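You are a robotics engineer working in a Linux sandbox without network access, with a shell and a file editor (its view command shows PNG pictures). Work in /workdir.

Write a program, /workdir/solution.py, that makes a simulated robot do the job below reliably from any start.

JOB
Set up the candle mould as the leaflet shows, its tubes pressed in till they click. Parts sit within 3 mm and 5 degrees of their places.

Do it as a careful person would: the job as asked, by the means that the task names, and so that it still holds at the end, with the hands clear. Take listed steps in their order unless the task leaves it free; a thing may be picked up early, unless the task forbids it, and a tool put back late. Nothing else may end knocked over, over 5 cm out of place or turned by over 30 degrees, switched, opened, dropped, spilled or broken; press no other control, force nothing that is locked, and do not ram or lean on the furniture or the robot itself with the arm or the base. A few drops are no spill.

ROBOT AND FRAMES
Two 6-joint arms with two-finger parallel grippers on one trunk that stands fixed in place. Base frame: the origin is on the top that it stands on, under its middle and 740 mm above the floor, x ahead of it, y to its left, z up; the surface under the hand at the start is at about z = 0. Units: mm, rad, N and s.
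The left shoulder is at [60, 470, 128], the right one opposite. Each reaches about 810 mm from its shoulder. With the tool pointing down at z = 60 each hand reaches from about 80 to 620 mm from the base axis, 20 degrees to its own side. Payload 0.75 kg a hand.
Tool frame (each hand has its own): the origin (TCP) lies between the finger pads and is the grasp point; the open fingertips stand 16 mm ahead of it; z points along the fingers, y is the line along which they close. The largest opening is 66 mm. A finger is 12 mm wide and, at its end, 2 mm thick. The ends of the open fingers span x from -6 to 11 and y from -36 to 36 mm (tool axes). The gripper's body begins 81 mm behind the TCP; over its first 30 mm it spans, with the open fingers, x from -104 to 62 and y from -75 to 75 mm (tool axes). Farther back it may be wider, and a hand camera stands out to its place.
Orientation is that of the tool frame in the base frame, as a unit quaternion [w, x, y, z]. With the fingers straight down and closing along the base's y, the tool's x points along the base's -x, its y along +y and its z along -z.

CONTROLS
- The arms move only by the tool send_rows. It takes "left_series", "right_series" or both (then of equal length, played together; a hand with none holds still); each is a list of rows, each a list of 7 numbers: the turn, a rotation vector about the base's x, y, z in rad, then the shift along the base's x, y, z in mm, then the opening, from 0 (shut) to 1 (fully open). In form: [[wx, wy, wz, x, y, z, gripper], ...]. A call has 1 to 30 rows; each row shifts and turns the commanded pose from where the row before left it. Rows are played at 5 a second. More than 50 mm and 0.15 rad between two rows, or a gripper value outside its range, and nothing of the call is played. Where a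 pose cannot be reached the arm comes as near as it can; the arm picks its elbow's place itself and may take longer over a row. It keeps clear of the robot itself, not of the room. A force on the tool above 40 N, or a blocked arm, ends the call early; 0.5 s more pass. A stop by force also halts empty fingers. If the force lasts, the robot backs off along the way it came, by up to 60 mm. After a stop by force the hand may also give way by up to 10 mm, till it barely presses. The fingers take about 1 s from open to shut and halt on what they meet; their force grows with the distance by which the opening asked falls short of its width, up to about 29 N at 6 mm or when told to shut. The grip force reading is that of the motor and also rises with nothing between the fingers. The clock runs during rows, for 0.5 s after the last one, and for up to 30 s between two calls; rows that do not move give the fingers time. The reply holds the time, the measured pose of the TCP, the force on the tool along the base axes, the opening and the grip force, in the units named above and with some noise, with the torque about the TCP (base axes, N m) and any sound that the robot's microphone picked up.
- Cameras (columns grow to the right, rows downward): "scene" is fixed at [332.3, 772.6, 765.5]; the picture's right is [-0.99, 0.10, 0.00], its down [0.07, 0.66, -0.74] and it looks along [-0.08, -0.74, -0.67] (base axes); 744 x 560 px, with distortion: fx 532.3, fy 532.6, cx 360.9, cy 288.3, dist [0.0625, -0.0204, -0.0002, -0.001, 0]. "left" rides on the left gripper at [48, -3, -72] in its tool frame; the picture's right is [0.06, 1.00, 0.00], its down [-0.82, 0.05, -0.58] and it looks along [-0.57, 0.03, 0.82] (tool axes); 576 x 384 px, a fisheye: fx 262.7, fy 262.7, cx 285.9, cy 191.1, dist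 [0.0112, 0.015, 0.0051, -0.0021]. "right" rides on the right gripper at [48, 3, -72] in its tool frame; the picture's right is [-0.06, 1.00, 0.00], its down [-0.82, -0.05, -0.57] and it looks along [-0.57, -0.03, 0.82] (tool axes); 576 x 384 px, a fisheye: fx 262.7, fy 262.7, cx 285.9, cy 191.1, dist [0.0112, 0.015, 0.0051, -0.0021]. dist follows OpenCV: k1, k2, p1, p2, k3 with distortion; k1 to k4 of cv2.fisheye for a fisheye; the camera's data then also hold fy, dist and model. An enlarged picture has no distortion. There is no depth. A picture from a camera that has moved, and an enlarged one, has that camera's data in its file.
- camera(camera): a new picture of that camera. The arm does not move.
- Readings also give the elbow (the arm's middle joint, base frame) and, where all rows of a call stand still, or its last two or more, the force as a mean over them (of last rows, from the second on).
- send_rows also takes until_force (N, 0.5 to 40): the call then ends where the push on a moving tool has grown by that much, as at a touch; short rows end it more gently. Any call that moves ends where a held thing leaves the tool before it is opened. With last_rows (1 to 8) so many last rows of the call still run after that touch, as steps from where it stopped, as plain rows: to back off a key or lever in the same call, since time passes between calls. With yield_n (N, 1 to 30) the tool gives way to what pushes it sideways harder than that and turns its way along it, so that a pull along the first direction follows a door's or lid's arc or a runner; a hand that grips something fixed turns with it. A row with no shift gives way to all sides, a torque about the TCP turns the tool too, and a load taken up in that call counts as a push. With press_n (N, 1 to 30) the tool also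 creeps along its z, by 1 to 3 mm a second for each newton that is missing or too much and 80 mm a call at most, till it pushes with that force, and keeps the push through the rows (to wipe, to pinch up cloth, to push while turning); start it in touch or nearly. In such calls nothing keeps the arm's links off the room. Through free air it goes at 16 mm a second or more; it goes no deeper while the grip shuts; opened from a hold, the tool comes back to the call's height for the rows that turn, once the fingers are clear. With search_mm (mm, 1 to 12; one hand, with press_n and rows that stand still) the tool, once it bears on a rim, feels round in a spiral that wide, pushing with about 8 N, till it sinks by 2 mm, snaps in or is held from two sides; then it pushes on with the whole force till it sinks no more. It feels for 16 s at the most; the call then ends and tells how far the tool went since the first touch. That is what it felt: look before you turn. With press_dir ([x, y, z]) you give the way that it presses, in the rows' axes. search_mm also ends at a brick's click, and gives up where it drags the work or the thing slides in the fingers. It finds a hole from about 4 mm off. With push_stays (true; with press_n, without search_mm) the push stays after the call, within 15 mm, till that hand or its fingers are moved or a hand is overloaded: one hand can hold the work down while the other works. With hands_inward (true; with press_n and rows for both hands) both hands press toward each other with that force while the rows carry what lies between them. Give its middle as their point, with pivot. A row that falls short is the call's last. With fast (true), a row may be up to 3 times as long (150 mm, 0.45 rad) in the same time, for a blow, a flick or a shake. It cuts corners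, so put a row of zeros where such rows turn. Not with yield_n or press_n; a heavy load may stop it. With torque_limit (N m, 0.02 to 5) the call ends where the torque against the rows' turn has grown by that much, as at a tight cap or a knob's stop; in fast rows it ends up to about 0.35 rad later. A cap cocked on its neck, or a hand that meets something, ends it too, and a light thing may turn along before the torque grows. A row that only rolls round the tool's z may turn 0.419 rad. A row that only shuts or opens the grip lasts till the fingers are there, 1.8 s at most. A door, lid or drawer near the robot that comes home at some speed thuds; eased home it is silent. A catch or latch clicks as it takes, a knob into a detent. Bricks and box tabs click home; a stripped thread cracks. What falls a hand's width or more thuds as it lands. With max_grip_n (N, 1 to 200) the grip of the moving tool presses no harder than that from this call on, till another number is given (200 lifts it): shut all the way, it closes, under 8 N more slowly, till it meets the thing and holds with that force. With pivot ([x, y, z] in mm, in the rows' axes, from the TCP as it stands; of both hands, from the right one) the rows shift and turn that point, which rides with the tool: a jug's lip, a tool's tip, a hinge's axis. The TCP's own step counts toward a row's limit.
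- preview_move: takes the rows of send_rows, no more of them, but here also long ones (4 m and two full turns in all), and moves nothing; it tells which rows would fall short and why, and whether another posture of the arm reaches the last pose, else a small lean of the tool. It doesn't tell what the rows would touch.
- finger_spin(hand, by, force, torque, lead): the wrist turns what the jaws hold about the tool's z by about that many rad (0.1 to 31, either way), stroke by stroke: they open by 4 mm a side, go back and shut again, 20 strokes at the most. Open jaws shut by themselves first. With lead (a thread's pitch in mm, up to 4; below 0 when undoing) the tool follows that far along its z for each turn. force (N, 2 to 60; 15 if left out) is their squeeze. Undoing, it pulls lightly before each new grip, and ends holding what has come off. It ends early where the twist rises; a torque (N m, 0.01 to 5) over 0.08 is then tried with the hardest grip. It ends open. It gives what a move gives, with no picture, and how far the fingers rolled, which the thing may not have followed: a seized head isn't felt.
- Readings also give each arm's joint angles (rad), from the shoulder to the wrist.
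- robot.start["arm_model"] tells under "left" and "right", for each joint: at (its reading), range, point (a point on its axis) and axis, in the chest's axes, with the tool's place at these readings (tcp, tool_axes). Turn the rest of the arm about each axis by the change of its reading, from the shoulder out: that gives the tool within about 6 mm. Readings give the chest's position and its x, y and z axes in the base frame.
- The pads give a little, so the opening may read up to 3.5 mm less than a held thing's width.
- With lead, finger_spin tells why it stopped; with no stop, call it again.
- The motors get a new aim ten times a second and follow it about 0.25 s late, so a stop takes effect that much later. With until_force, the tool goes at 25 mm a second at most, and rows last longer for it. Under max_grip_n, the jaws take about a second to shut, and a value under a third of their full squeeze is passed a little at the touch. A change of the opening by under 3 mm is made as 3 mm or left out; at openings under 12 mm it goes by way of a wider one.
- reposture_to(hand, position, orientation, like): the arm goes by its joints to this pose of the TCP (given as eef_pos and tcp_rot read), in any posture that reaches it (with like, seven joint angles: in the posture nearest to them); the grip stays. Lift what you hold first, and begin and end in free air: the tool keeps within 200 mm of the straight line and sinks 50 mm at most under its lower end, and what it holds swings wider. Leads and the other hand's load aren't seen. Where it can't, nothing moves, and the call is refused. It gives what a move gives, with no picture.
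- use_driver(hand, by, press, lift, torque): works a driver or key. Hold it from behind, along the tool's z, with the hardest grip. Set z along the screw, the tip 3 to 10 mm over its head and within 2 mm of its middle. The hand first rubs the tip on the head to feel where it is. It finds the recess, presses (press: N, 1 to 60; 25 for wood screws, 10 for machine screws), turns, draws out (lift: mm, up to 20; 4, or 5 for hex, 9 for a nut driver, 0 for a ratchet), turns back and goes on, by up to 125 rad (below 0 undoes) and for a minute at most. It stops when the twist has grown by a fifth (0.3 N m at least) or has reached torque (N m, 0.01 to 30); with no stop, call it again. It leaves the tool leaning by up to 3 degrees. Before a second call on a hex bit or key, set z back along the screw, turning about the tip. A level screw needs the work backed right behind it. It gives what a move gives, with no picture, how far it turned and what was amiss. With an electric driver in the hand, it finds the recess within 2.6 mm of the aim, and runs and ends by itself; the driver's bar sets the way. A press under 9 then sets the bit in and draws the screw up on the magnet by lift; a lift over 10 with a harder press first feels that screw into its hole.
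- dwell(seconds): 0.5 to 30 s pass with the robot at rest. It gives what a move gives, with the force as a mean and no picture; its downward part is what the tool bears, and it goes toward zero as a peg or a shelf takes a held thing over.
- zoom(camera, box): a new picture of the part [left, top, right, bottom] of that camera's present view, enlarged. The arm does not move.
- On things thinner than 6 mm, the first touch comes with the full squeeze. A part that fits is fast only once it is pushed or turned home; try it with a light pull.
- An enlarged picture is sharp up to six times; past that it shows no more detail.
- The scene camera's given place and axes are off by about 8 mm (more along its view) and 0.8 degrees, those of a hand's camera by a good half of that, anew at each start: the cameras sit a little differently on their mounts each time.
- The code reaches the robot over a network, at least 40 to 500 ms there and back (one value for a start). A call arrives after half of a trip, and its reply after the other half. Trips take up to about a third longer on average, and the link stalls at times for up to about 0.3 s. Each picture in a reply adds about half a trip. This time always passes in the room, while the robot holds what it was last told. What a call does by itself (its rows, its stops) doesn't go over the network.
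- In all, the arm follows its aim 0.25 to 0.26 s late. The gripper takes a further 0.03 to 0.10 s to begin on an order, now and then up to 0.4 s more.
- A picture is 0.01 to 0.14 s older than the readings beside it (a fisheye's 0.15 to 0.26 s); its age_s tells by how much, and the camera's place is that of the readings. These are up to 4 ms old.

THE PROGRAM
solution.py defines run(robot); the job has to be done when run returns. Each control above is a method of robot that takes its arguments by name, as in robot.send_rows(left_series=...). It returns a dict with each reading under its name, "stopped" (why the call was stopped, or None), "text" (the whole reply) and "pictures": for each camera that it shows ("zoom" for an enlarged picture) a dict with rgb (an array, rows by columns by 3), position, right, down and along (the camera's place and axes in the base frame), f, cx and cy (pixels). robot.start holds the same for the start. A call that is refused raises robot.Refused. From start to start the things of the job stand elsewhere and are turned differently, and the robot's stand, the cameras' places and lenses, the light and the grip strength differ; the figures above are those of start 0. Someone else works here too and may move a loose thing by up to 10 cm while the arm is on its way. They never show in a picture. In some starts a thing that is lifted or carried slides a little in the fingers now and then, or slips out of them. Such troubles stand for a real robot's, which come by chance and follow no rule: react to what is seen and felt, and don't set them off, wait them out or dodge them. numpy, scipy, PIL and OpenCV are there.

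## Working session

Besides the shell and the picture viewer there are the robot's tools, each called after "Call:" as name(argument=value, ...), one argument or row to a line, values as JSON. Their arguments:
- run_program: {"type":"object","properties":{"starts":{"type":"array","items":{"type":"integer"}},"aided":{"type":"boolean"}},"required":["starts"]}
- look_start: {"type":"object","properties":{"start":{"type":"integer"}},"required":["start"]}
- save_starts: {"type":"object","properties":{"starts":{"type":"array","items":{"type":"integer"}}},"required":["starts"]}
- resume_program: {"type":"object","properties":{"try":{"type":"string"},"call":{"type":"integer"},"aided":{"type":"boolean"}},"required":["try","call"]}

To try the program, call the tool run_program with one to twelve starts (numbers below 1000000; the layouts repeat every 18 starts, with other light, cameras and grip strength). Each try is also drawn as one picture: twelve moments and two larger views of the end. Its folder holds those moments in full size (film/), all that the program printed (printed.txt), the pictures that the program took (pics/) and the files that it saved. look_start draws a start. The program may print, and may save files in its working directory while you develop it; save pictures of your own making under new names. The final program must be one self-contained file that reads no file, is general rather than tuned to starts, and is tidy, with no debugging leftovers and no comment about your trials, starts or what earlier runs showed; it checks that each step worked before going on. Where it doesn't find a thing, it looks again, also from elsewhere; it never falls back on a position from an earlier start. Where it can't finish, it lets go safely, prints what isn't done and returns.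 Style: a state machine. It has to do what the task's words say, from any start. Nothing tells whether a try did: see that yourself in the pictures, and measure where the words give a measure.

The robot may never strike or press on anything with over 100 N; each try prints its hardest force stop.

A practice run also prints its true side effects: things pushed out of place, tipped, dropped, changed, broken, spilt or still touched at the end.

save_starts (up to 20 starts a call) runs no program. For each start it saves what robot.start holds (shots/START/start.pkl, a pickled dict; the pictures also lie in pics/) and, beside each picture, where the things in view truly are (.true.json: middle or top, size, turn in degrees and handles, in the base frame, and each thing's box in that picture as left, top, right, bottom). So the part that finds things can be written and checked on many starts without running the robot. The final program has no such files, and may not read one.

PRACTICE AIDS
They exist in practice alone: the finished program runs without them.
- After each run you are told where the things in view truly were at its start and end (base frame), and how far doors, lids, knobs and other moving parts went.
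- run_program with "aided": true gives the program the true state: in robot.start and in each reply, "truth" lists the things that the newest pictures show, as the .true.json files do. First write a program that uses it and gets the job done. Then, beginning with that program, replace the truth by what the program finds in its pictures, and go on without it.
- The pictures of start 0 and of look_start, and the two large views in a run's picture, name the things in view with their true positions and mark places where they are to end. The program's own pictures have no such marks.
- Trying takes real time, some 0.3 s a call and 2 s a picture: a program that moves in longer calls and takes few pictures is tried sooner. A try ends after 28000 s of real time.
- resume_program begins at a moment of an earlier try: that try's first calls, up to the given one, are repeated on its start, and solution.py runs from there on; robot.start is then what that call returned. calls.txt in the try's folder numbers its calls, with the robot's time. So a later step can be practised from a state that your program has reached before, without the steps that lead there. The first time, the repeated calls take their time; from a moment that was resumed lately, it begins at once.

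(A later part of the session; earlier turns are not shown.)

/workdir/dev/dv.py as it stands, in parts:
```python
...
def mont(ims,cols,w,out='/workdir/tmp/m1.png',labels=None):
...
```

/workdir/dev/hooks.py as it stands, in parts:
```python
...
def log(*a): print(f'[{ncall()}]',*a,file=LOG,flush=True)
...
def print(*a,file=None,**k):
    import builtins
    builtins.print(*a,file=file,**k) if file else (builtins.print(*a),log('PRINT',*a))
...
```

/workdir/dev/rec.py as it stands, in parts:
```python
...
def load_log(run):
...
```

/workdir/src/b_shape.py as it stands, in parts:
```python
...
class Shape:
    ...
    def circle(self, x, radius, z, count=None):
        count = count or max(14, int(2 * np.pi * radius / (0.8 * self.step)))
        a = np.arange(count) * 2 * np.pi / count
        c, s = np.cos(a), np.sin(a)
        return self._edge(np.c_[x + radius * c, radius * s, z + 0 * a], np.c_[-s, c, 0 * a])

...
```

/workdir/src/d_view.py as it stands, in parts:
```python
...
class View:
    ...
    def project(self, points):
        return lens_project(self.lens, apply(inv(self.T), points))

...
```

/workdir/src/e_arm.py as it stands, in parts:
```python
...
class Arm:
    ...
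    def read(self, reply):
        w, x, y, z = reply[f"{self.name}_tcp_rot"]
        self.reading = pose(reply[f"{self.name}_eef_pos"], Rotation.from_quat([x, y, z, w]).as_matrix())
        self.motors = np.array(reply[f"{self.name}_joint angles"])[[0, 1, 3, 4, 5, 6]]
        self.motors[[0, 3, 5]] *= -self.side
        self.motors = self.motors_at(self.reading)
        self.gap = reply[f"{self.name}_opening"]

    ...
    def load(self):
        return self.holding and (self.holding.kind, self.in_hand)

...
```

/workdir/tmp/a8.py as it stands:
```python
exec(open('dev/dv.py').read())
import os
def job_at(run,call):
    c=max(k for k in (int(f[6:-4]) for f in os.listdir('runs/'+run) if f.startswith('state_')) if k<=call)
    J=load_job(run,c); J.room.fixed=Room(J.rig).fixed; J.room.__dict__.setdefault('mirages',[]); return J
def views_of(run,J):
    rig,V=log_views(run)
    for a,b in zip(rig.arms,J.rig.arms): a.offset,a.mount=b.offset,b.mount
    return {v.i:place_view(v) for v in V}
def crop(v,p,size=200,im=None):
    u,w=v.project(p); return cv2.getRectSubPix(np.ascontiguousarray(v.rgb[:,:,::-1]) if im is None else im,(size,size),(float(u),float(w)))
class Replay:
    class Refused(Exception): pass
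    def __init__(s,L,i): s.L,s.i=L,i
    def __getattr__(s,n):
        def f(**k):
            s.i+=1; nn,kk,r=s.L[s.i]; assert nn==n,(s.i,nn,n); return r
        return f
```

```bash
cd /workdir; cat > tmp/b1.py <<'E'
import pickle,numpy as np
for run,c,h in (('029_start96',66,'right'),('029_start99',159,'right'),('029_start101',105,'left'),('029_start100',210,'right')):
    L=pickle.load(open(f'runs/{run}/log.pkl','rb'))
    for i in range(c-2,c+4):
        n,k,r=L[i]
        if 'clock' in r: print(run,i,n,r['clock'],r[h+'_eef_pos'],r[h+'_opening'],r[h+'_grip_force'],len(k.get(h+'_series',[])),[l for l in r['text'].split('\n') if 'heard' in l])
L=pickle.load(open(f'runs/029_start100/log.pkl','rb'))
for i,(n,k,r) in enumerate(L):
    if 'out of reach' in r.get('text',''): print(i,[l for l in r['text'].split('\n') if 'reach' in l or 'angles' in l or 'eef' in l],len(k.get('left_series',k.get('right_series'))))
E
python tmp/b1.py; grep -B7 -A6 "falls short" runs/029_start100/out.txt | cut -c1-200;  grep -B12 -A12 "does not get to" runs/029_start101/out.txt | cut -c1-200; grep -B8 -A8 "not under" runs/029_start101/out.txt | cut -c1-200
```

```text
029_start96 64 send_rows 191.8 [212.0, -91.8, 23.5] 46.0 0.1 6 []
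029_start96 65 send_rows 193.6 [211.7, -91.3, 23.8] 25.1 32.8 3 []
029_start96 66 send_rows 196.1 [209.7, -92.3, 63.2] 0.0 25.8 9 []
029_start96 67 dwell 198.8 [209.7, -92.3, 63.1] 0.0 25.8 0 []
029_start96 68 send_rows 200.7 [209.4, -93.0, 62.7] 46.0 0.1 3 []
029_start96 69 send_rows 202.9 [208.7, -107.1, 87.7] 46.0 0.0 7 []
029_start99 157 send_rows 407.8 [165.7, -112.5, 21.7] 66.1 0.0 4 []
029_start99 158 send_rows 409.5 [165.0, -112.1, 21.7] 53.5 32.6 3 []
029_start99 159 send_rows 412.1 [164.7, -110.4, 61.8] 0.0 25.7 9 []
029_start99 160 dwell 414.9 [164.7, -110.4, 61.8] 0.0 25.8 0 []
029_start99 161 send_rows 417.0 [164.7, -110.1, 61.8] 65.8 0.0 3 []
029_start99 162 send_rows 418.9 [165.9, -105.4, 89.6] 65.8 0.1 6 []
029_start101 103 send_rows 257.0 [459.2, 161.7, 25.7] 45.9 0.0 7 []
029_start101 104 send_rows 258.7 [459.1, 161.9, 25.9] 25.2 32.9 3 []
029_start101 105 send_rows 261.0 [460.0, 161.9, 66.9] 0.0 23.6 9 []
029_start101 106 dwell 263.7 [460.0, 162.0, 66.8] 0.0 23.5 0 []
029_start101 107 send_rows 265.5 [460.1, 162.1, 66.7] 45.9 0.0 3 []
029_start101 108 send_rows 267.4 [465.0, 175.0, 91.5] 45.9 0.0 6 []
029_start100 208 send_rows 507.7 [46.0, -278.8, 60.9] 53.6 29.8 9 []
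029_start100 210 send_rows 511.1 [72.3, -186.5, 130.3] 0.0 23.5 20 []
029_start100 211 dwell 513.9 [72.3, -186.6, 130.3] 0.0 23.1 0 []
029_start100 212 send_rows 516.2 [72.3, -186.7, 130.3] 66.0 0.1 3 []
029_start100 213 send_rows 518.5 [69.0, -184.4, 158.1] 66.0 0.0 7 []
130 ['left_eef_pos: [160.7, 350.2, 38.1]', 'left_joint angles: [0.913, -0.513, 0.0, 2.733, -0.042, 0.859, 0.41]', "left hand out of reach, approached as far as the arm can: row 1 (row 1: the arm would meet the robot's body; short by 4.0 mm and 0.0 rad)", 'right_eef_pos: [332.0, -458.0, 331.5]', 'right_joint angles: [0.119, -0.555, 0.0, 1.812, -0.103, 1.398, 0.171]'] 6
189 ['left_eef_pos: [170.3, -112.0, 130.5]', 'left_joint angles: [1.665, 0.99, 0.0, 0.585, -0.977, 1.642, -1.56]', "left hand out of reach, approached as far as the arm can: row 5 (row 5: the arm would meet the robot's body; short by 6.0 mm and 0.0 rad)", 'right_eef_pos: [332.8, -457.6, 328.2]', 'right_joint angles: [0.122, -0.553, 0.0, 1.822, -0.106, 1.388, 0.171]'] 8
[116]    fit28 inspect tube 0.97 n206 m0.61 [ 0.1  0.2  0.  -0.2  0.3 -0.2]
[116]    inspect True tube 
[116] >> choose 285s c2 
[116] >> take 285s c2 ('left', 'tube', array([179., 340.,  17.]), None, np.float64(210.9), np.float64(45.9))
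[123]    fit29 measure tube 0.87 n238 m0.47 [-0.1 -0.2 -0.  -0.8 -0.3 -1.9]
[125]    fit30 measure tube 0.79 n236 m0.45 [-0.  -0.1 -0.1  0.2 -0.2  0.2]
[129]    settle 3.0 -> [-0.7  2.7 -1.4] [0.2 0.3 0.1] 4
[130] PRINT take: the arm falls short of a pose
[130] >> recover 316s c2 
[131] >> choose 318s c2 
[131] >> check 318s c2 
[135]    fit31 measure base 0.96 n519 m0.70 [-0.1  0.3  0.1  0.4  0.5  1.2]
[135]    fit32 inspect tube 0.95 n212 m0.70 [-0.   0.   0.  -0.4 -0.4 -0.1]
[135]    fit33 inspect tube 0.95 n211 m0.70 [-0.1  0.2  0.  -0.7 -0.7 -0.1]
--
[183]    lowered True [-0.1 -0.2  0.1 -0.2 -0.9  2.5] [0.1, -6.4, -1.4] 25.2 29.9 []
[183] >> press 440s c2 
[184]    push 14 [-0.  -0.5 -0.4 -0.6 -0.6 -0.2]  [-0.11, -6.89, 9.2] 25.2 29.9 []
[185]    push 24 [ 0.1 -1.  -0.4  0.1 -0.8 -0.5]  [-1.32, -9.18, 15.19] 25.2 29.8 []
[186]    HEARD ['heard: snap'] play ['push', 'push', 'press_held', 'press', 'g']
[186]    push 31 [ 0.4 -1.1 -0.3 -0.2 -0.8 -1.6]  [0.15, 2.95, 15.89] 25.2 30.2 ['heard: snap']
[187] >> release 449s c3 
[189] PRINT release: the arm falls short of a pose
[189] >> recover 453s c3 
[189] >> choose 453s c3 
[189] >> check 453s c3 
[194]    fit51 measure base 0.97 n490 m0.72 [-0.1  0.1  0.1  0.5  0.9  0.9]
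[194]    fit52 inspect tube 0.93 n215 m0.68 [-0.1  0.  -0.  -0.2 -0.3  0.1]
[194]    fit53 inspect tube 0.94 n212 m0.68 [-0.2  0.2 -0.  -0.7 -0.7  0.2]
[153]    fit39 measure tube 0.97 n229 m0.66 [-0.   0.  -0.  -0.2 -0.2  0.5]
[154]    settle 2.9 -> [ 0.7  0.2 -0.2] [-0.  -0.1  0. ] 1
[155]    settle 1.0 -> [ 0.2 -0.9 -0.3] [-0.1 -0.1  0.1] 0
[157] >> carry 374s c2 
[158]    fit40 measure_held tube 0.95 n223 m0.66 [-0.4 -0.2 -1.2 -1.4 -0.   0.9]
[160] >> set_in 384s c2 
[161]    fit41 measure_held tube 0.96 n222 m0.69 [ 0.1  0.1  0.  -0.1  0.2  0. ]
[161]    fit42 measure base 0.91 n184 m0.61 [-0.5  0.1 -0.1 -1.2 -1.7  3.4]
[166]    settle 2.0 -> [ 0.7 -0.1 -0.4] [-0.  -0.   0.2] 3
[167]    fit43 measure_held tube 0.95 n222 m0.67 [ 0.   0.1  0.  -0.1  0.   0. ]
[167]    fit44 measure base 0.91 n158 m0.59 [-0.4  0.2 -0.3 -1.5 -1.5  2.5]
[167]    lined [-0.   0.   0.   0.7 -0.3 21.1] [0.4, 0.2, -1.2] 24.1 33.1 []
[168] PRINT set_in: the arm does not get to its pose
[168] >> recover 397s c2 
[169] >> carry 399s c2 
[170]    fit45 measure_held tube 0.95 n223 m0.66 [ 2.8  0.7  0.2 -1.1  4.5  0.3]
[173] >> set_in 416s c2 
[174]    fit46 measure_held tube 0.93 n223 m0.64 [ 0.   0.1  0.  -0.2 -0.  -0.1]
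[174]    fit47 measure base 0.85 n191 m0.53 [-0.1  0.2  0.2  0.3 -1.5  3.2]
[179]    settle 2.7 -> [-1.2 -0.5 -0.4] [-0.   0.  -0.2] 3
[180]    fit48 measure_held tube 0.94 n223 m0.65 [ 0.  0. -0. -0.  0.  0.]
[180]    fit49 measure base 0.89 n176 m0.53 [-0.3  0.2 -0.4 -0.6 -2.2  3.3]
[181]    settle 0.7 -> [ 0.2  0.3 -0.6] [-0.1  0.3  0.1] 0
[182]    fit50 measure_held tube 0.94 n223 m0.64 [-0.  -0.   0.   0.  -0.1 -0. ]
[182]    fit51 measure base 0.89 n180 m0.55 [-0.2  0.1  0.2 -0.1 -1.6  3.2]
[222]    fit75 inspect pan 0.89 n510 m0.66 [ 0.  -0.4  0.  -0.1  1.1  1.3]
[222]    inspect True pan 
[222] >> choose 515s c3 
[224]    fit76 examine bar 0.97 n282 m0.79 [ 0.   0.   0.  -0.4 -0.5  1.4]
[224]    fit77 examine bar 0.97 n226 m0.52 [ -0.    0.    0.    2.    3.5 -13.4]
[224] >> take 520s c3 ('right', 'bar', array([ 410., -191.,   10.]), 0.0, np.float64(9.1), np.float64(36.1))
[230]    fit78 measure bar 0.10 n192 m0.03 [-0.  -0.1  0.1 -3.6  1.2  0.4]
[230]    fit79 measure bar 0.23 n260 m0.11 [ -0.1  -1.    2.1 -10.8   4.5  -5.4]
[230] PRINT take: the bar is not under the hand
[230] >> recover 534s c3 
[231] >> choose 537s c3 
[231] >> search 537s c3 
[234] [('base', 262, 1), ('leaflet', 665, -71), ('pin block', 330, 295), ('pin', 343, 236), ('pin', 320, 353), ('pin', 332, 295), ('tube block', 233, 272), ('bar', 353, -245)]
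[234] >> choose 543s c3 
[236]    fit80 examine bar 0.98 n275 m0.76 [ 0.   0.   0.2 -5.  -7.8  1.6]
[236]    fit81 examine bar 0.97 n210 m0.50 [ -0.   -0.    0.2  -3.   -3.7 -14. ]
[236] >> take 546s c3 ('right', 'bar', array([ 348., -253.,   10.]), 0.0, np.float64(9.1), np.float64(36.1))
```

```bash
cd /workdir; for s in 96 99 101; do echo == $s; grep -A200 LETGO runs/029_start$s/out.txt | grep -v "settle\|push\|inspect\|lined\|lowered\|^ \|measure\|^$"  | sed "s/('base.*'leaflet'[^)]*)//" | cut -c1-230 | head -48; done
```

```text
== 96
[243]    LETGO pin [388. 193. 148.]
[244]    HEARD ['heard: thud'] play ['_drop', 'travel', 'go', 'go_above', 'carry']
[245] PRINT carry: test: let go
[245] >> recover 629s c3 
[248] >> choose 635s c3 
[248] >> check 635s c3 
[253] >> choose 642s c3 
[253] >> search 642s c3 
[255] [, ('pin block', 428, 180), ('pin', 440, 120), ('pin', 431, 180), ('tube block', 275, 321), ('pin', 365, 47)]
[255] >> choose 648s c3 
[257]    fit74 examine pin 0.80 n208 m0.55 [ 0.  -0.  -0.5  0.8 -0.6  0.2]
[257] >> take 652s c3 ('left', 'pin', array([431., 180., 145.]), 60.0, np.float64(8.2), np.float64(35.6))
[267] >> carry 675s c3 
[269] >> set_in 679s c3 
[290] >> release 715s c3 
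[293] >> choose 719s c3 
[293] >> take 719s c3 ('left', 'pin', array([440., 120., 144.]), 0.0, np.float64(8.2), np.float64(35.6))
[304] >> carry 745s c3 
[306]    LETGO pin [370.  74. 168.]
[307]    HEARD ['heard: thud'] play ['_drop', 'travel', 'go', 'go_above', 'carry']
[308] PRINT carry: test: let go
[308] >> recover 753s c3 
[311] >> choose 760s c3 
[311] >> check 760s c3 
[317] >> choose 765s c3 
[317] >> search 765s c3 
[319] [, ('pin block', 428, 180), ('tube block', 275, 321), ('pin', 364, 47), ('pin', 331, -64)]
[319] >> choose 772s c3 
[321]    fit99 examine pin 0.22 n208 m0.14 [-0.  -0.   0.2 -3.5  3.1  1.6]
[323]    fit100 examine pin 0.12 n167 m0.05 [-0.  -0.   7.7 -7.8 23.4  0.6]
[323] PRINT choose: the pin is not where it was
[323] >> recover 780s c3 
[323] >> choose 780s c3 
[323] >> search 780s c3 
[363] [, ('pin block', 428, 180), ('tube block', 275, 321), ('pin', 364, 47), ('pin', 622, -612)]
[363] >> choose 899s c3 
[365]    fit101 examine pin 0.22 n208 m0.15 [ 0.  -0.  -0.   3.2 -1.  -0.6]
[367]    fit102 examine pin 0.00 n0 m-inf [0. 0. 0. 0. 0. 0.]
[367] PRINT choose: the pin is not where it was
[367] >> recover 908s c3 
[367] >> choose 908s c3 
[367] >> search 908s c3 
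[369] [, ('pin block', 428, 180), ('tube block', 275, 321), ('pin', 364, 47), ('pin', 738, -617)]
[369] >> choose 911s c3 
[371]    fit103 examine pin 0.00 n0 m-inf [0. 0. 0. 0. 0. 0.]
[373]    fit104 examine pin 0.16 n211 m0.06 [-0.  -0.   1.4  1.5 -6.6 -0. ]
[373] PRINT choose: the pin is not where it was
[373] >> recover 918s c3 
== 99
[241]    LETGO pin [348. -21. 184.]
[242]    HEARD ['heard: thud'] play ['_drop', 'travel', 'go', 'go_above', 'carry']
[243] PRINT carry: test: let go
[243] >> recover 575s c3 
[246] >> choose 581s c3 
[246] >> check 581s c3 
[251] >> choose 586s c3 
[251] >> search 586s c3 
[253] [, ('pin block', 495, 124), ('pin', 526, 175), ('pin', 497, 123), ('tube block', 282, 222), ('pin', 468, -86)]
[253] >> choose 592s c3 
[255]    fit85 examine pin 0.78 n208 m0.52 [-0.   0.  -0.7  3.8  0.6 -0.1]
[255] >> take 596s c3 ('left', 'pin', array([526., 175., 144.]), 0.0, np.float64(8.2), np.float64(35.6))
[268] >> carry 629s c3 
[270] >> set_in 634s c3 
[286] >> release 662s c3 
[289] >> choose 666s c3 
[289] >> take 666s c3 ('left', 'pin', array([497., 123., 144.]), 60.0, np.float64(8.2), np.float64(35.6))
[306] >> carry 710s c3 
[308]    LETGO pin [491. -32. 215.]
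[309]    HEARD ['heard: thud'] play ['_drop', 'travel', 'go', 'go_above', 'carry']
[310] PRINT carry: test: let go
[310] >> recover 722s c3 
[313] >> choose 729s c3 
[313] >> check 729s c3 
[319] >> choose 738s c3 
[319] >> search 738s c3 
[323] [, ('pin block', 495, 124), ('tube block', 282, 222), ('pin', 471, -86), ('pin', 528, -9)]
[323] >> choose 753s c3 
[325]    fit108 examine pin 0.20 n191 m0.07 [-0.  -0.  -1.   4.2  8.2  0.3]
[327]    fit109 examine pin 0.00 n0 m-inf [0. 0. 0. 0. 0. 0.]
[327] PRINT choose: the pin is not where it was
[327] >> recover 760s c3 
[327] >> choose 760s c3 
[327] >> search 760s c3 
[351] [, ('pin block', 495, 124), ('tube block', 282, 222), ('pin', 471, -86), ('pin', 583, 615)]
[351] >> choose 837s c3 
[353]    fit110 examine pin 0.00 n0 m-inf [0. 0. 0. 0. 0. 0.]
[355]    fit111 examine pin 0.00 n0 m-inf [0. 0. 0. 0. 0. 0.]
[355] PRINT choose: the pin is not where it was
[355] >> recover 846s c3 
[355] >> choose 846s c3 
[355] >> search 846s c3 
[357] [, ('pin block', 495, 124), ('tube block', 282, 222), ('pin', 471, -86), ('pin', 764, 621)]
[357] >> choose 849s c3 
[359]    fit112 examine pin 0.13 n208 m0.07 [ 0.  -0.   0.6  2.  -9.1 -0.1]
[361]    fit113 examine pin 0.00 n0 m-inf [0. 0. 0. 0. 0. 0.]
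[361] PRINT choose: the pin is not where it was
[361] >> recover 856s c3 
== 101
[313]    LETGO pin [312. 172. 192.]
[314]    HEARD ['heard: thud'] play ['_drop', 'travel', 'go', 'go_above', 'carry']
[315] PRINT carry: test: let go
[315] >> recover 696s c3 
[318] >> choose 702s c3 
[318] >> check 702s c3 
[324] >> choose 708s c3 
[324] >> search 708s c3 
[326] [, ('pin block', 330, 295), ('pin', 343, 236), ('tube block', 233, 272), ('pin', 371, 45)]
[326] >> choose 715s c3 
[328]    fit118 examine pin 0.80 n173 m0.57 [-0.  -0.  -0.9  3.8 -1.8  0.6]
[328] >> take 719s c3 ('left', 'pin', array([343., 236., 144.]), 60.0, np.float64(8.2), np.float64(35.6))
[341] >> carry 750s c3 
[345] >> set_in 768s c3 
[356] >> release 787s c3 
[359] >> choose 790s c3 
[359] >> take 790s c3 ('right', 'pin', array([373.,  43.,   9.]), -60.0, np.float64(12.4), np.float64(35.6))
[372] >> carry 822s c3 
[375]    LETGO pin [312. -45. 187.]
[376]    HEARD ['heard: thud, thud'] play ['_drop', 'travel', 'go', 'go_above', 'carry']
[377] PRINT carry: test: let go
[377] >> recover 835s c3 
[380] >> choose 841s c3 
[380] >> check 841s c3 
[387] >> choose 846s c3 
[387] >> search 846s c3 
[389] [, ('pin block', 330, 295), ('tube block', 233, 272), ('pin', 343, -18)]
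[389] >> choose 855s c3 
[391]    fit144 examine pin 0.23 n208 m0.14 [ 0.  -0.   3.3  3.1  7.4  1.6]
[393]    fit145 examine pin 0.16 n195 m0.12 [ 0.   0.  -0.4 -1.1 -1.7  0.3]
[393] PRINT choose: the pin is not where it was
[393] >> recover 862s c3 
[393] >> choose 862s c3 
[393] >> search 862s c3 
[403] [, ('pin block', 330, 295), ('tube block', 233, 272), ('pin', 373, 171)]
[403] >> choose 886s c3 
[405]    fit146 examine pin 0.00 n0 m-inf [0. 0. 0. 0. 0. 0.]
[407]    fit147 examine pin 0.00 n0 m-inf [0. 0. 0. 0. 0. 0.]
[407] PRINT choose: the pin is not where it was
[407] >> recover 894s c3 
[407] >> choose 894s c3 
[407] >> search 894s c3 
[427] [, ('pin block', 330, 295), ('tube block', 233, 272), ('pin', 557, 662)]
[427] >> choose 940s c3 
[429]    fit148 examine pin 0.00 n0 m-inf [0. 0. 0. 0. 0. 0.]
[431]    fit149 examine pin 0.00 n0 m-inf [0. 0. 0. 0. 0. 0.]
[431] PRINT choose: the pin is not where it was
[431] >> recover 948s c3 
```

```bash
cd /workdir; cat > tmp/b1.py <<'E'
exec(open('tmp/a8.py').read())
ims=[]
for run,cs in (('029_start96',(319,321,323)),('029_start99',(321,325,327)),('029_start101',(389,391,393))):
    L=load_log(run)
    for c in cs: ims.append(list(L[c][2]['pictures'].values())[0]['rgb'][:,:,::-1])
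mont(ims,3,560)
E
python tmp/b1.py
```

```text
Traceback (most recent call last):
  File "/workdir/tmp/b1.py", line 5, in <module>
    for c in cs: ims.append(list(L[c][2]['pictures'].values())[0]['rgb'][:,:,::-1])
                            ~~~~~~~~~~~~~~~~~~~~~~~~~~~~~~~~~~^^^
IndexError: list index out of range
```

View /workdir/tmp/m1.png

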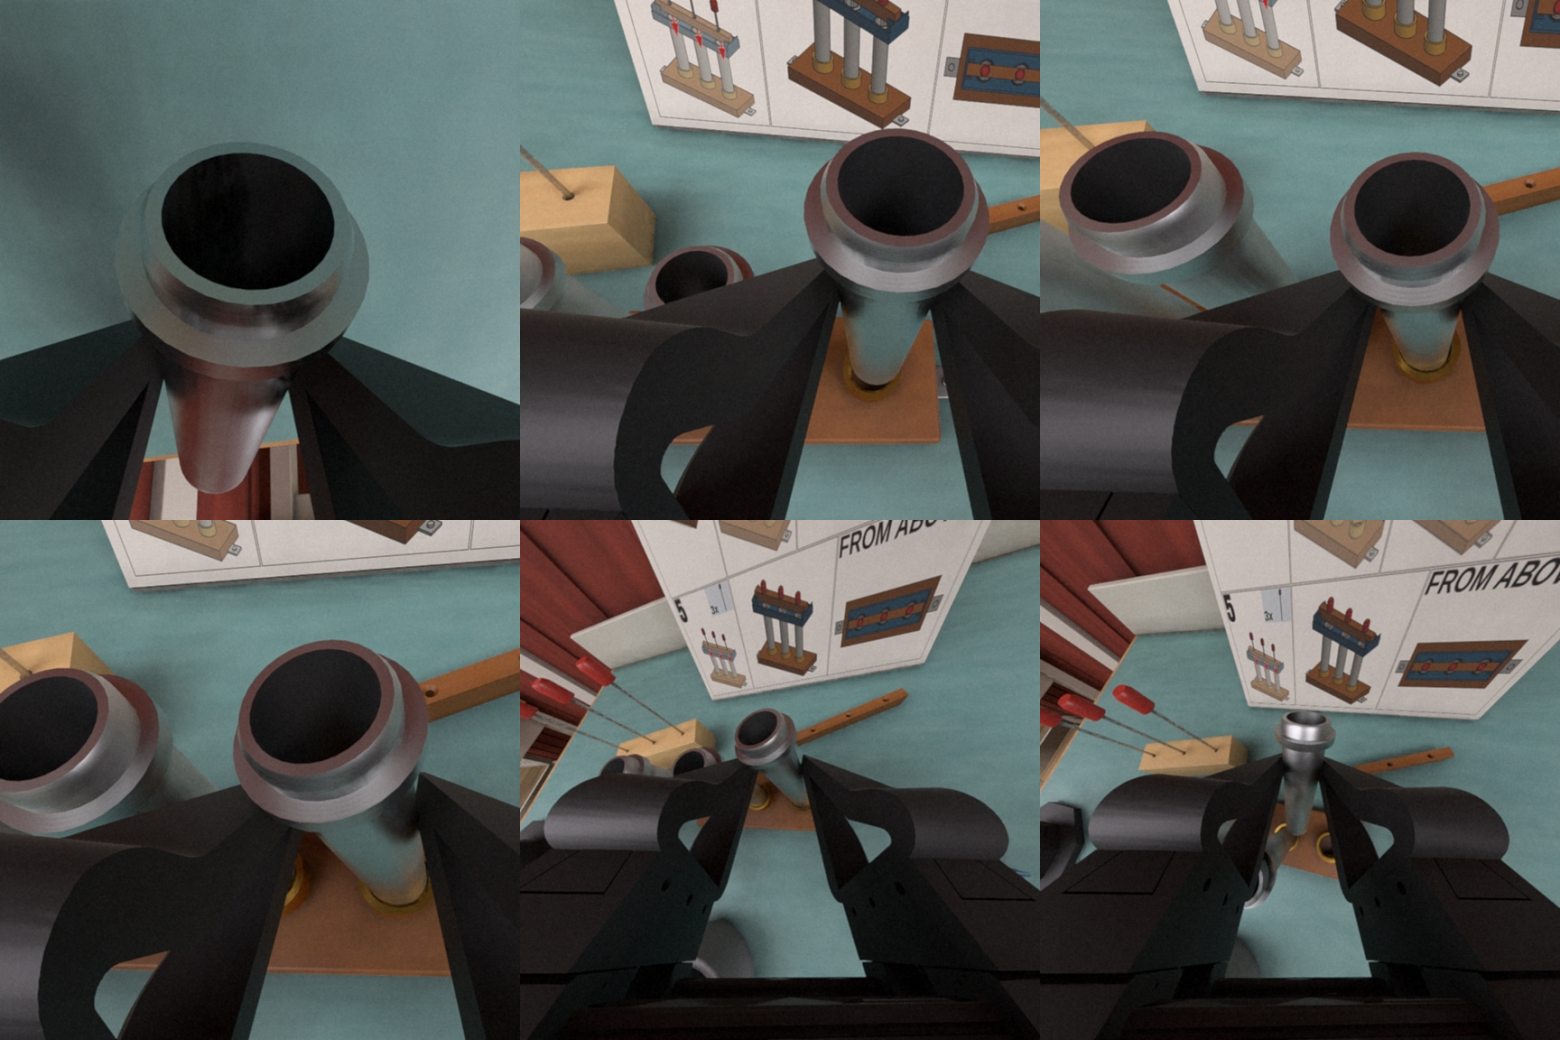

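```bash
cd /workdir; cat src/b_shape.py src/d_view.py
```

```text
# ------------------------------------------------------------------ shapes

@dataclass
class Solid:
    """An upright box or cylinder, with round holes (x, y, radius) right through it."""
    lo: np.ndarray
    hi: np.ndarray
    round: bool = False
    holes: tuple = ()

    def blocks(self, points, eye):
        """Which of the points does it hide from the eye?"""
        lo, hi = self.lo + 0.2, self.hi - 0.2
        way = eye - points
        way = np.where(np.abs(way) < 1e-9, 1e-9, way)
        a, b = (lo - points) / way, (hi - points) / way
        enter = np.maximum(np.minimum(a, b).max(1), 0)
        leave = np.minimum(np.maximum(a, b).min(1), 1)

        def through(x, y, radius):
            p, d = points[:, :2] - (x, y), way[:, :2]
            dd = (d * d).sum(1)
            middle = -(p * d).sum(1) / dd
            half = middle ** 2 - ((p * p).sum(1) - radius ** 2) / dd
            half = np.where(half > 0, np.sqrt(np.abs(half)), -1)
            return middle - half, middle + half

        if self.round:
            a, b = through(*(lo + hi)[:2] / 2, (hi[0] - lo[0]) / 2)
            enter, leave = np.maximum(enter, a), np.minimum(leave, b)
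        hidden = leave > enter
        for x, y, radius in self.holes:
            a, b = through(x, y, radius + 0.2)
            hidden &= ~((a <= enter) & (b >= leave))
        return hidden

    def distance(self, points):
        gap = np.abs(points - (self.lo + self.hi) / 2) - (self.hi - self.lo) / 2
        if self.round:
            side = np.linalg.norm(points[..., :2] - (self.lo + self.hi)[:2] / 2, axis=-1)
            gap = np.stack([side - (self.hi[0] - self.lo[0]) / 2, gap[..., 2]], -1)
        return np.linalg.norm(np.maximum(gap, 0), axis=-1) + np.minimum(gap.max(-1), 0)


class Hull:
    """The convex solid around some points."""

    def __init__(self, corners):
        self.planes = np.unique(ConvexHull(corners).equations.round(6), axis=0)
        self.lo, self.hi = np.min(corners, 0), np.max(corners, 0)

    def blocks(self, points, eye):
        height = points @ self.planes[:, :3].T + self.planes[:, 3] + 0.2
        slope = (eye - points) @ self.planes[:, :3].T
        meet = -height / np.where(np.abs(slope) < 1e-9, 1e-9, slope)
        enter = np.where(slope < -1e-9, meet, 0).max(1, initial=0)
        return np.where(slope < -1e-9, 1, meet).min(1, initial=1) > enter

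    def distance(self, points):
        return (points @ self.planes[:, :3].T + self.planes[:, 3]).max(-1)


class Shape:
    """A rigid thing: solids that hide and collide, and the edges that a picture shows of it."""

    def __init__(self, step=3.0):
        self.step, self.solids, self.barrels = step, [], []
        self.points, self.tangents = np.zeros((0, 3)), np.zeros((0, 3))

    def _edge(self, points, tangents):
        self.points = np.vstack([self.points, points])
        self.tangents = np.vstack([self.tangents, np.broadcast_to(tangents, points.shape)])
        return self

    def line(self, *corners):
        for a, b in zip(np.array(corners[:-1], float), np.array(corners[1:], float)):
            n = max(2, int(np.linalg.norm(b - a) / self.step))
            self._edge(a + np.outer((np.arange(n) + 0.5) / n, b - a), unit(b - a))
        return self

    def circle(self, x, radius, z, count=None):
        count = count or max(14, int(2 * np.pi * radius / (0.8 * self.step)))
        a = np.arange(count) * 2 * np.pi / count
        c, s = np.cos(a), np.sin(a)
        return self._edge(np.c_[x + radius * c, radius * s, z + 0 * a], np.c_[-s, c, 0 * a])

    def rectangle(self, x0, x1, y0, y1, z):
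        return self.line((x0, y0, z), (x1, y0, z), (x1, y1, z), (x0, y1, z), (x0, y0, z))

    def box(self, xs, ys, zs, holes=(), edges="top foot posts"):
        lo, hi = np.sort(np.array([xs, ys, zs], float)).T
        self.solids.append(Solid(lo, hi, False, holes))
        for name, z in (("top", hi[2]), ("foot", lo[2])):
            if name in edges:
                self.rectangle(lo[0], hi[0], lo[1], hi[1], z)
        if "posts" in edges:
            for x, y in itertools.product(xs, ys):
                self.line((x, y, lo[2]), (x, y, hi[2]))
        return self

    def cylinder(self, x, radius, zs, bore=None, edges="top foot sides"):
        holes = ((x, 0, bore),) if bore else ()
        self.solids.append(Solid(np.array([x - radius, -radius, zs[0]]),
                                 np.array([x + radius, radius, zs[1]]), True, holes))
        for name, z in (("top", zs[1]), ("foot", zs[0])):
            if name in edges:
                self.circle(x, radius, z)
        if "sides" in edges:
            self.barrels.append((x, radius, zs))
        return self

    def hull(self, corners):
        self.solids.append(Hull(corners))
        return self

    def joined(self, *placed):
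        """A new shape: this one with others set into it, each given as (shape, shift)."""
        out = Shape(self.step)
        for shape, shift in ((self, (0, 0, 0)), *placed):
            x, y, z = shift = np.array(shift, float)
            out._edge(shape.points + shift, shape.tangents)
            out.barrels += [(bx + x, r, (z0 + z, z1 + z)) for bx, r, (z0, z1) in shape.barrels]
            out.solids += [Solid(s.lo + shift, s.hi + shift, s.round,
                                 tuple((hx + x, hy + y, r) for hx, hy, r in s.holes))
                           for s in shape.solids]
        return out

    def outline(self, eye):
        """Edge points and their directions, with the barrels' sides as seen from the eye."""
        points, tangents = [self.points], [self.tangents]
        for x, radius, (z0, z1) in self.barrels:
            out = eye[:2] - (x, 0)
            if np.linalg.norm(out) < radius * 1.05:
                continue
            n = max(2, int((z1 - z0) / self.step))
            z = z0 + (np.arange(n) + 0.5) / n * (z1 - z0)
            for side in (-1, 1):
                a = yaw_of(out) + side * np.arccos(radius / np.linalg.norm(out))
                points.append(np.c_[0 * z + x + radius * np.cos(a), 0 * z + radius * np.sin(a), z])
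                tangents.append(np.tile(Z, (n, 1)))
        return np.vstack(points), np.vstack(tangents)

    def bounds(self):
        """The centre and radius of a ball around it."""
        lo, hi = np.min([s.lo for s in self.solids], 0), np.max([s.hi for s in self.solids], 0)
        return (lo + hi) / 2, np.linalg.norm(hi - lo) / 2

    def blocks(self, points, eye):
        hidden = np.zeros(len(points), bool)
        for solid in self.solids:
            hidden |= solid.blocks(points, eye)
        return hidden

    def distance(self, points):
        return np.min([solid.distance(points) for solid in self.solids], axis=0)

    def room_for(self, centres, radii, far=60.0):
        """For each row of balls, the least gap between it and the shape, up to far."""
        middle, reach = self.bounds()
        near = np.linalg.norm(centres - middle, axis=-1) - radii < reach + far
        gaps = np.full(near.shape, far)
        gaps[near] = self.distance(centres[near]) - np.broadcast_to(radii, near.shape)[near]
        return np.minimum(gaps.min(-1), far)


# ------------------------------------------------------------------ pictures

def lens_project(lens, points):
    """Pixels of points that are given in the camera's axes."""
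    x, y, z = np.moveaxis(np.asarray(points, float), -1, 0)
    if lens.get("model") == "fisheye":
        r = np.hypot(x, y) + 1e-9
        t = np.arctan2(r, z)
        scale = t * np.polyval(np.r_[lens["dist"][::-1], 1], t * t) / r
    else:
        scale = 1 / np.maximum(z, 1e-3)
        if "dist" in lens:
            r2 = np.minimum((x * x + y * y) * scale ** 2, 1.5)
            scale = scale * (1 + r2 * (lens["dist"][0] + r2 * lens["dist"][1]))
    return np.stack([lens["f"] * x * scale + lens["cx"],
                     lens.get("fy", lens["f"]) * y * scale + lens["cy"]], -1)


def lens_rays(lens, pixels):
    """Unit vectors, in a hand camera's axes, toward what the pixels show."""
    flat = (pixels - (lens["cx"], lens["cy"])) / lens["f"]
    if lens.get("model") != "fisheye":
        return unit(np.c_[flat, np.ones(len(flat))])
    t = np.linspace(0, 1.5, 60)
    t = np.interp(np.linalg.norm(flat, axis=1), t * np.polyval(np.r_[lens["dist"][::-1], 1], t * t), t)
    return np.c_[unit(flat) * np.sin(t)[:, None], np.cos(t)]


def camera_pose(picture):
    u, _, v = np.linalg.svd(np.array([picture[k] for k in ("right", "down", "along")], float).T)
    return pose(picture["position"], u @ v)


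def sample(image, pixels, border=0):
    pixels = np.asarray(pixels, np.float32)
    if not pixels.size:
        return np.zeros(pixels.shape[:-1] + image.shape[2:], image.dtype)
    grid = pixels if pixels.ndim == 3 else pixels.reshape(1, -1, 2)
    out = cv2.remap(image, grid, None, cv2.INTER_LINEAR, borderValue=border)
    return out.reshape(pixels.shape[:-1] + image.shape[2:])


class View:
    """A picture, the best guess at its camera's pose, and the edges in it."""
    BINS = 8

    def __init__(self, picture, T=None):
        self.lens, self.rgb = picture, np.ascontiguousarray(picture["rgb"])
        self.T = camera_pose(picture) if T is None else T
        self.lighten()

    def lighten(self):
        """Drop the large arrays that are worked out on demand."""
        self._tensor = self._chamfer = self.free = self.colours = None

    @property
    def eye(self):
        return self.T[:3, 3]

    def project(self, points):
        return lens_project(self.lens, apply(inv(self.T), points))

    def shows(self, points):
        uv = self.project(points)
        inside = ((uv > 3) & (uv < np.array(self.rgb.shape[1::-1]) - 4)).all(-1)
        return inside & ((np.asarray(points) - self.eye) @ self.T[:3, 2] > 5)

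    @property
    def tensor(self):
        """Colour gradients as (xx, xy, yy), in units of the weakest step that counts as an edge."""
        if self._tensor is None:
            image = np.sqrt(cv2.GaussianBlur(self.rgb.astype(np.float32), (0, 0), 1.0) + 12)
            grey = image.mean(2, keepdims=True)
            image = grey + 2.2 * cv2.GaussianBlur(image - grey, (0, 0), 0.7)
            gx, gy = (cv2.Sobel(image, -1, *d, ksize=3) / 8 for d in ((1, 0), (0, 1)))
            tensor = np.dstack([(a * b).sum(2) for a, b in ((gx, gx), (gx, gy), (gy, gy))])
            grain = np.median(tensor[..., 0] + tensor[..., 2])
            self._tensor = tensor / max(3.5 * grain, 0.045 ** 2)
        return self._tensor

    @property
    def chamfer(self):
        """For each direction, how far every pixel is from an edge that faces that way."""
        if self._chamfer is None:
            xx, xy, yy = np.moveaxis(self.tensor, 2, 0)
            facing = np.arctan2(2 * xy, xx - yy) / 2
            strength = 100 * np.sqrt(np.minimum(xx + yy, 9e4))
            gx, gy = ((strength * f(facing)).astype(np.int16) for f in (np.cos, np.sin))
            edges = cv2.Canny(gx, gy, 110, 220, L2gradient=True) > 0
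            maps = []
            for k in range(self.BINS):
                near = np.abs(wrap(2 * (facing - k * np.pi / self.BINS))) < 1.8 * np.pi / self.BINS
                maps.append(cv2.distanceTransform((~(edges & near)).astype(np.uint8), cv2.DIST_L2, 3))
            self._chamfer = np.array(maps)
        return self._chamfer

    def edges_across(self, pixels, normals, reach, keep=5):
        """The offsets and weights of the clearest edges on each pixel's normal."""
        offsets = np.arange(-reach - 1, reach + 2)
        along = normals[:, ::-1] * (1, -1)
        line = pixels[:, None] + offsets[:, None] * normals[:, None]
        tensor = sum(sample(self.tensor, line + k * along[:, None]) for k in (-1.5, 0, 1.5)) / 3

        def power(n):
            return (tensor * np.c_[n[:, 0] ** 2, 2 * n[:, 0] * n[:, 1], n[:, 1] ** 2][:, None]).sum(2)

        profile = np.sqrt(np.maximum(power(normals) - 2 * power(along), 0))
        a, b, c = profile[:, :-2], profile[:, 1:-1], profile[:, 2:]
        peak = np.where((b > a) & (b >= c) & (b > 0.7), b, 0)
        where = offsets[1:-1] + np.clip((a - c) / np.minimum(2 * (a - 2 * b + c), -1e-6), -0.5, 0.5)
        best = np.argsort(-peak, 1)[:, :keep]
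        peak, where = np.take_along_axis(peak, best, 1), np.take_along_axis(where, best, 1)
        return where, peak / (peak + 2.0)


# ------------------------------------------------------------------ fitting a shape to edges

@dataclass
class Fit:
    T: np.ndarray
    score: float = 0.0      # the share of the visible outline that lies on edges
    count: int = 0          # outline points in view
    merit: float = -np.inf
    cov: np.ndarray = None  # of the twist

    @property
    def evidence(self):
        """Grows with the edges that it explains, and shrinks with those that it claims in vain."""
        return self.count * max(self.merit - 0.2, -1)

    def good(self, score=0.6, count=40):
        return self.score >= score and self.count >= count


class Outline:
    """The visible edge points of a shape in one view, and how they move with its pose."""

    def __init__(self, view, shape, T, others=()):
        points, tangents = shape.outline(apply(inv(T), view.eye))
        keep = view.shows(apply(T, points))
        points, tangents = points[keep], tangents[keep] @ T[:3, :3].T
        points = apply(T, points)
        for other, place in ((shape, T), *others):
            back = inv(place)
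            keep = ~other.blocks(apply(back, points), apply(back, view.eye))
            points, tangents = points[keep], tangents[keep]
        keep = np.abs((unit(points - view.eye) * tangents).sum(1)) < 0.995
        self.view, self.points, tangents = view, points[keep], tangents[keep]
        self.pixels = view.project(self.points)
        self.normals = unit(view.project(self.points + 0.1 * tangents) - self.pixels)[:, ::-1] * (1, -1)
        arms = self.points - T[:3, 3]
        moves = [np.cross(axis, arms) for axis in (X, Y, Z)] + [X, Y, Z]
        steps = [1e-4] * 3 + [1e-2] * 3
        self.motion = np.stack([(view.project(self.points + move * h) - self.pixels) / h
                                for move, h in zip(moves, steps)], -1)
        self.across = np.einsum("ni,nik->nk", self.normals, self.motion)


def search_starts(outline, ways, wanted):
    """Try a grid over the ways that the pose may be off; give the best distinct matches."""
    pick = np.linspace(0, len(outline.pixels) - 1, min(len(outline.pixels), 160)).astype(int)
    motion = outline.motion[pick] @ ways.T
    _, spread, axes = np.linalg.svd(motion.reshape(-1, len(ways)), full_matrices=False)
    spread = spread / np.sqrt(len(pick))
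    step = 3.0
    while np.prod(2 * np.round(2.6 * spread / step) + 1) > 16000:
        step *= 1.12
    halves = np.round(2.6 * spread / step).astype(int)
    grid = np.stack(np.meshgrid(*[np.arange(-n, n + 1) for n in halves], indexing="ij"), -1)
    grid = grid.reshape(-1, len(spread))
    guesses = (grid * step / np.maximum(spread, 1e-6)) @ axes
    keep = (guesses ** 2).sum(1) < 3.3 ** 2
    grid, guesses = grid[keep], guesses[keep]
    chamfer = outline.view.chamfer
    uv = outline.pixels[pick] + (guesses @ motion.reshape(-1, len(ways)).T).reshape(len(guesses), -1, 2)
    uv = np.clip(uv + 0.5, 0, np.array(chamfer.shape[:0:-1]) - 1).astype(np.int32)
    facing = np.round(yaw_of(outline.normals[pick].T) / np.pi * View.BINS).astype(int) % View.BINS
    near = np.maximum(1 - chamfer[facing, uv[..., 1], uv[..., 0]] / (1.3 * step + 1), 0)
    merit = near.mean(1) - 0.004 * (guesses ** 2).sum(1)
    starts = []
    while len(starts) < wanted and merit.max() > 0.1:
        best = merit.argmax()
        starts.append(guesses[best])
        merit[np.abs(grid - grid[best]).max(1) <= 1] = 0
    return starts, step


def rough_match(view, shape, T, others, blur=14.0):
    """How much nearer the outline lies to edges of its direction than to those across it."""
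    outline = Outline(view, shape, T, others)
    u, v = (outline.pixels + 0.5).astype(int).T
    facing = np.round(yaw_of(outline.normals.T) / np.pi * View.BINS).astype(int)
    along, across = (np.exp(-view.chamfer[k % View.BINS, v, u] / blur) for k in (facing, facing + View.BINS // 2))
    return (along - 0.5 * across).sum() / (len(u) + 60)


def refine(views, shape, T0, ways, z, blur):
    """Pull the outline onto the edges. views: pairs of a view and what else stands in it."""
    for blur in (blur, max(1.6, blur / 2), 1.1, 0.9):
        T = twisted(T0, z @ ways)
        outlines = [Outline(view, shape, T, others) for view, others in views]
        outlines = [o for o in outlines if len(o.pixels)]
        if sum(len(o.pixels) for o in outlines) < 12:
            return Fit(T)
        found = [o.view.edges_across(o.pixels, o.normals, int(2.5 * blur + 3)) for o in outlines]
        where, weight = (np.vstack(part) for part in zip(*found))
        J = np.vstack([o.across for o in outlines]) @ ways.T
        step = np.zeros(len(ways))
        for width in np.geomspace(blur, max(0.9, blur / 2), 5):
            off = where - (J @ step)[:, None]
            belief = weight * np.exp(-off ** 2 / (2 * width ** 2))
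            share = belief / (belief.sum(1, keepdims=True) + 0.12)
            trust = 0.35 / width ** 2
            info = J.T @ (J * (trust * share.sum(1))[:, None]) + np.eye(len(ways))
            step += np.linalg.solve(info, trust * J.T @ (share * off).sum(1) - z - step)
        z = z + step
    off = np.abs(where - (J @ step)[:, None])
    hits = ((off < 1.5) & (weight > 0.3)).any(1)
    merit = (weight * np.exp(-off ** 2 / 3)).max(1).sum() / (len(hits) + 25) - 0.003 * z @ z
    return Fit(twisted(T0, z @ ways), hits.mean(), len(hits), merit, ways.T @ np.linalg.inv(info) @ ways)


def fit_shape(views, shape, T0, ways, tries=4):
    """The pose near T0 at which the shape's outline best matches the views."""
    outline = max((Outline(view, shape, T0, others) for view, others in views),
                  key=lambda o: len(o.pixels))
    if len(outline.pixels) < 12:
        return Fit(T0)
    starts, step = search_starts(outline, ways, tries)
    fits = [refine(views, shape, T0, ways, z, max(2.5, 0.9 * step)) for z in starts]
    return max(fits, key=lambda fit: fit.merit, default=Fit(T0))
```

```bash
cd /workdir; cat > tmp/b1.py <<'E'
exec(open('tmp/a8.py').read())
ims=[]
for run,cs in (('029_start96',(319,321,323)),('029_start99',(323,325,327)),('029_start101',(389,391,393))):
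    L=load_log(run)
    for c in cs: ims.append(list(L[c][2]['pictures'].values())[0]['rgb'][:,:,::-1])
mont(ims,3,560)
E
python tmp/b1.py
```

```text
(no output)
```

View /workdir/tmp/m1.png

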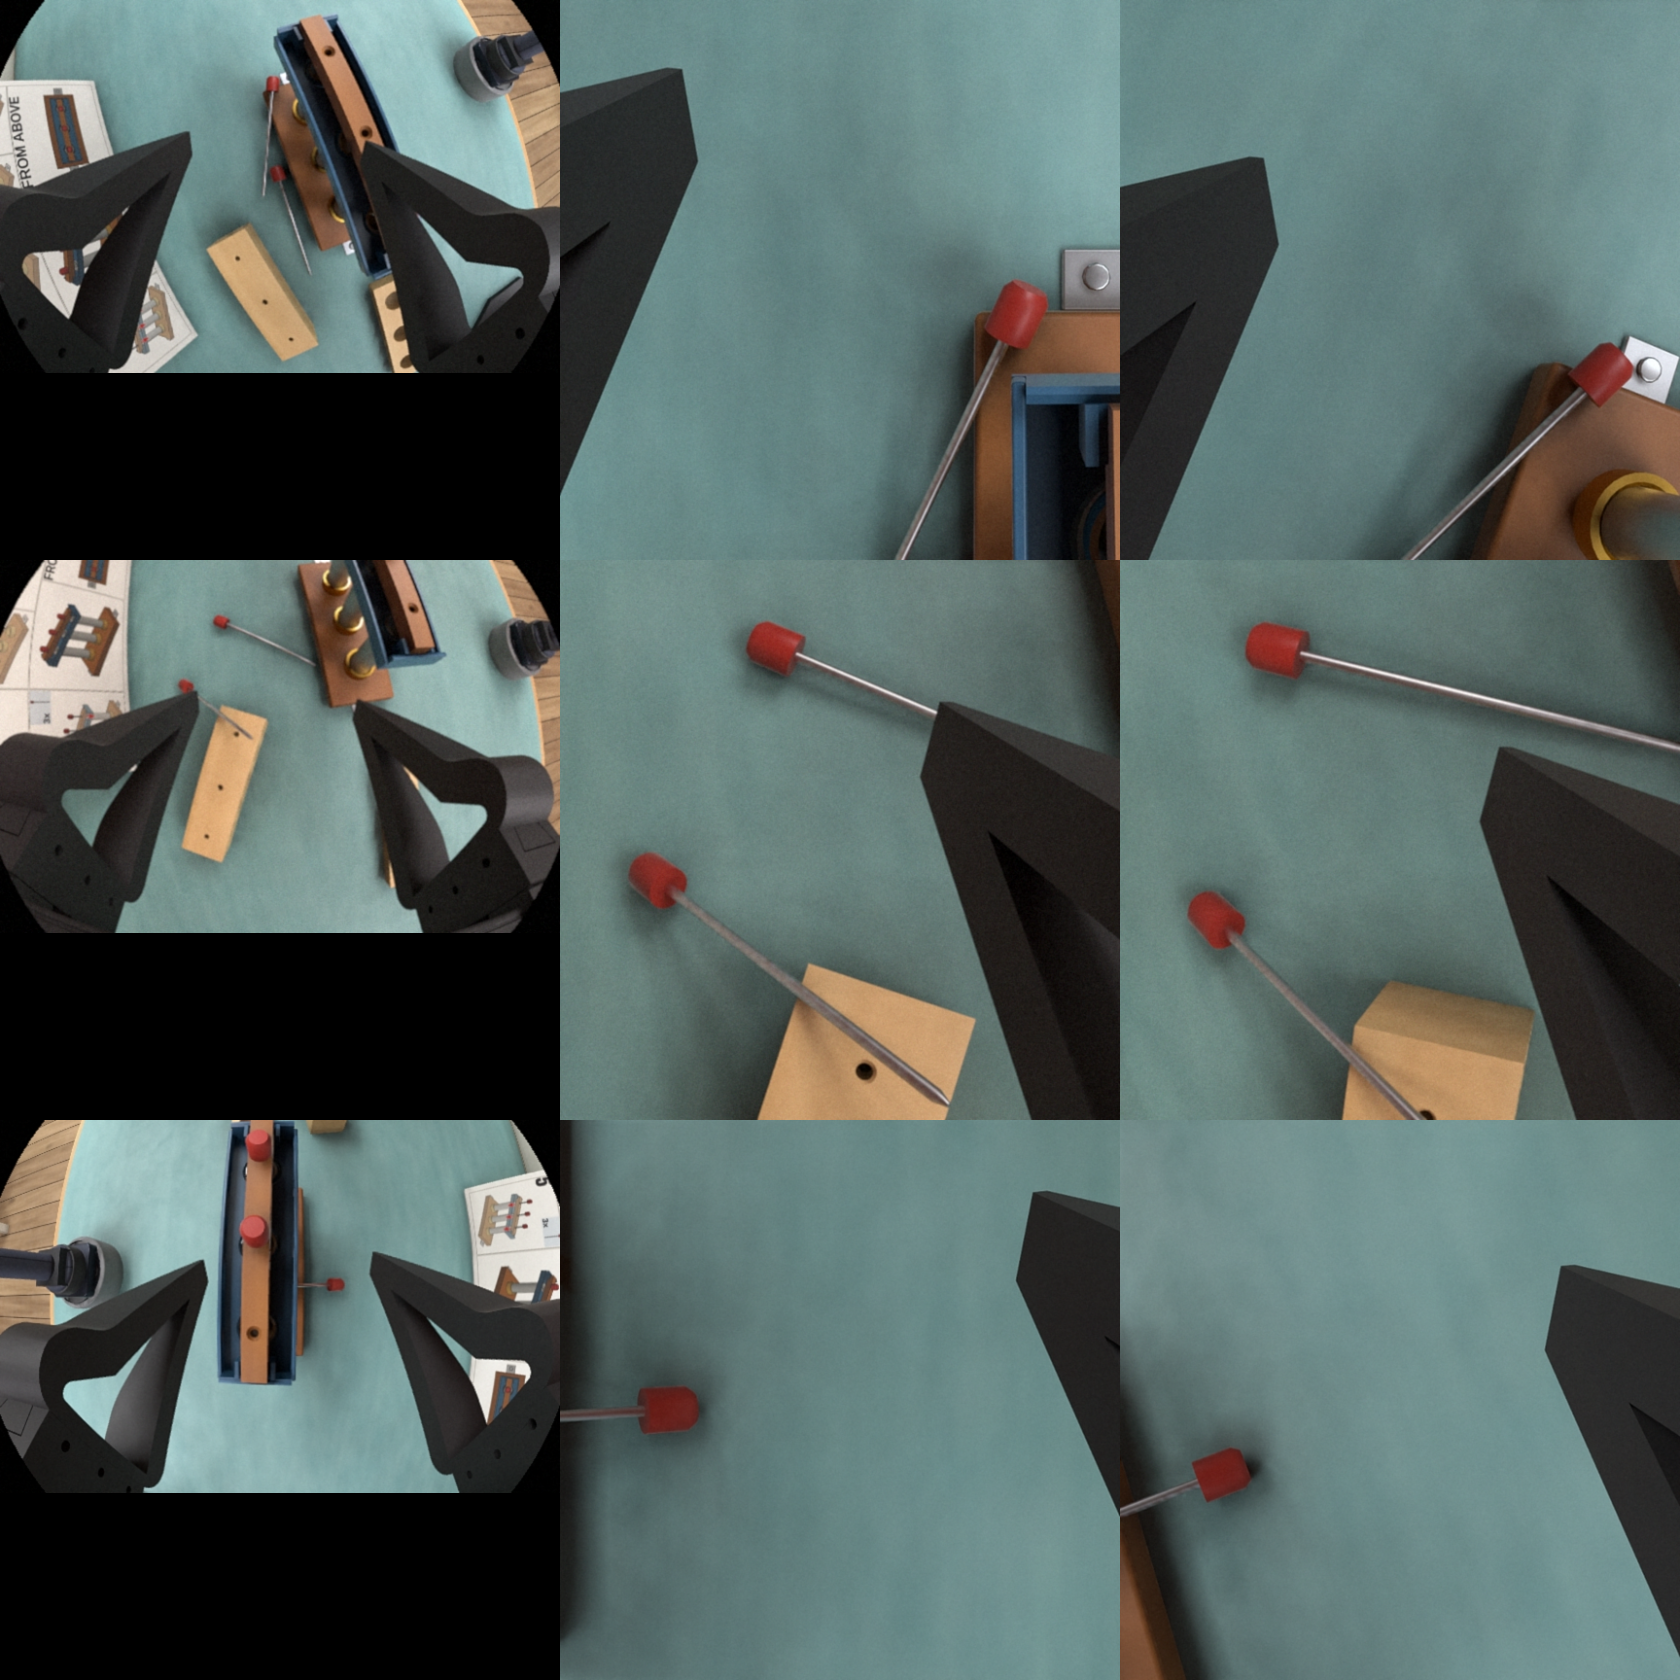

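```bash
cd /workdir; cat > tmp/b1.py <<'E'
exec(open('tmp/a8.py').read())
ims=[]
for run,c,p in (('029_start96',363,(622,-612,7)),('029_start99',351,(583,615,7)),('029_start101',403,(373,171,7)),('029_start101',427,(557,662,7))):
    J=job_at(run,c); V=views_of(run,J); v=V[c]; im=v.rgb[:,:,::-1].copy(); u=v.project(np.array(p,float)); cv2.circle(im,(int(u[0]),int(u[1])),10,(0,255,0),1)
    g=np.array([(x,y,0.) for x in range(-200,1000,8) for y in range(-900,900,8)]); d=(g[:,:2]@J.room.table[:,:2].T+J.room.table[:,2]).max(1)
    for q in v.project(g[np.abs(d)<3]): cv2.circle(im,(int(q[0]),int(q[1])),1,(255,0,255),-1)
    print(g[d<0].min(0),g[d<0].max(0)); ims.append(im)
mont(ims,2,700)
E
python tmp/b1.py
```

```text
[ -40. -564.    0.] [792. 628.   0.]
[ -40. -628.    0.] [800. 572.   0.]
[ -88. -628.    0.] [752. 628.   0.]
[ -88. -628.    0.] [752. 628.   0.]
```

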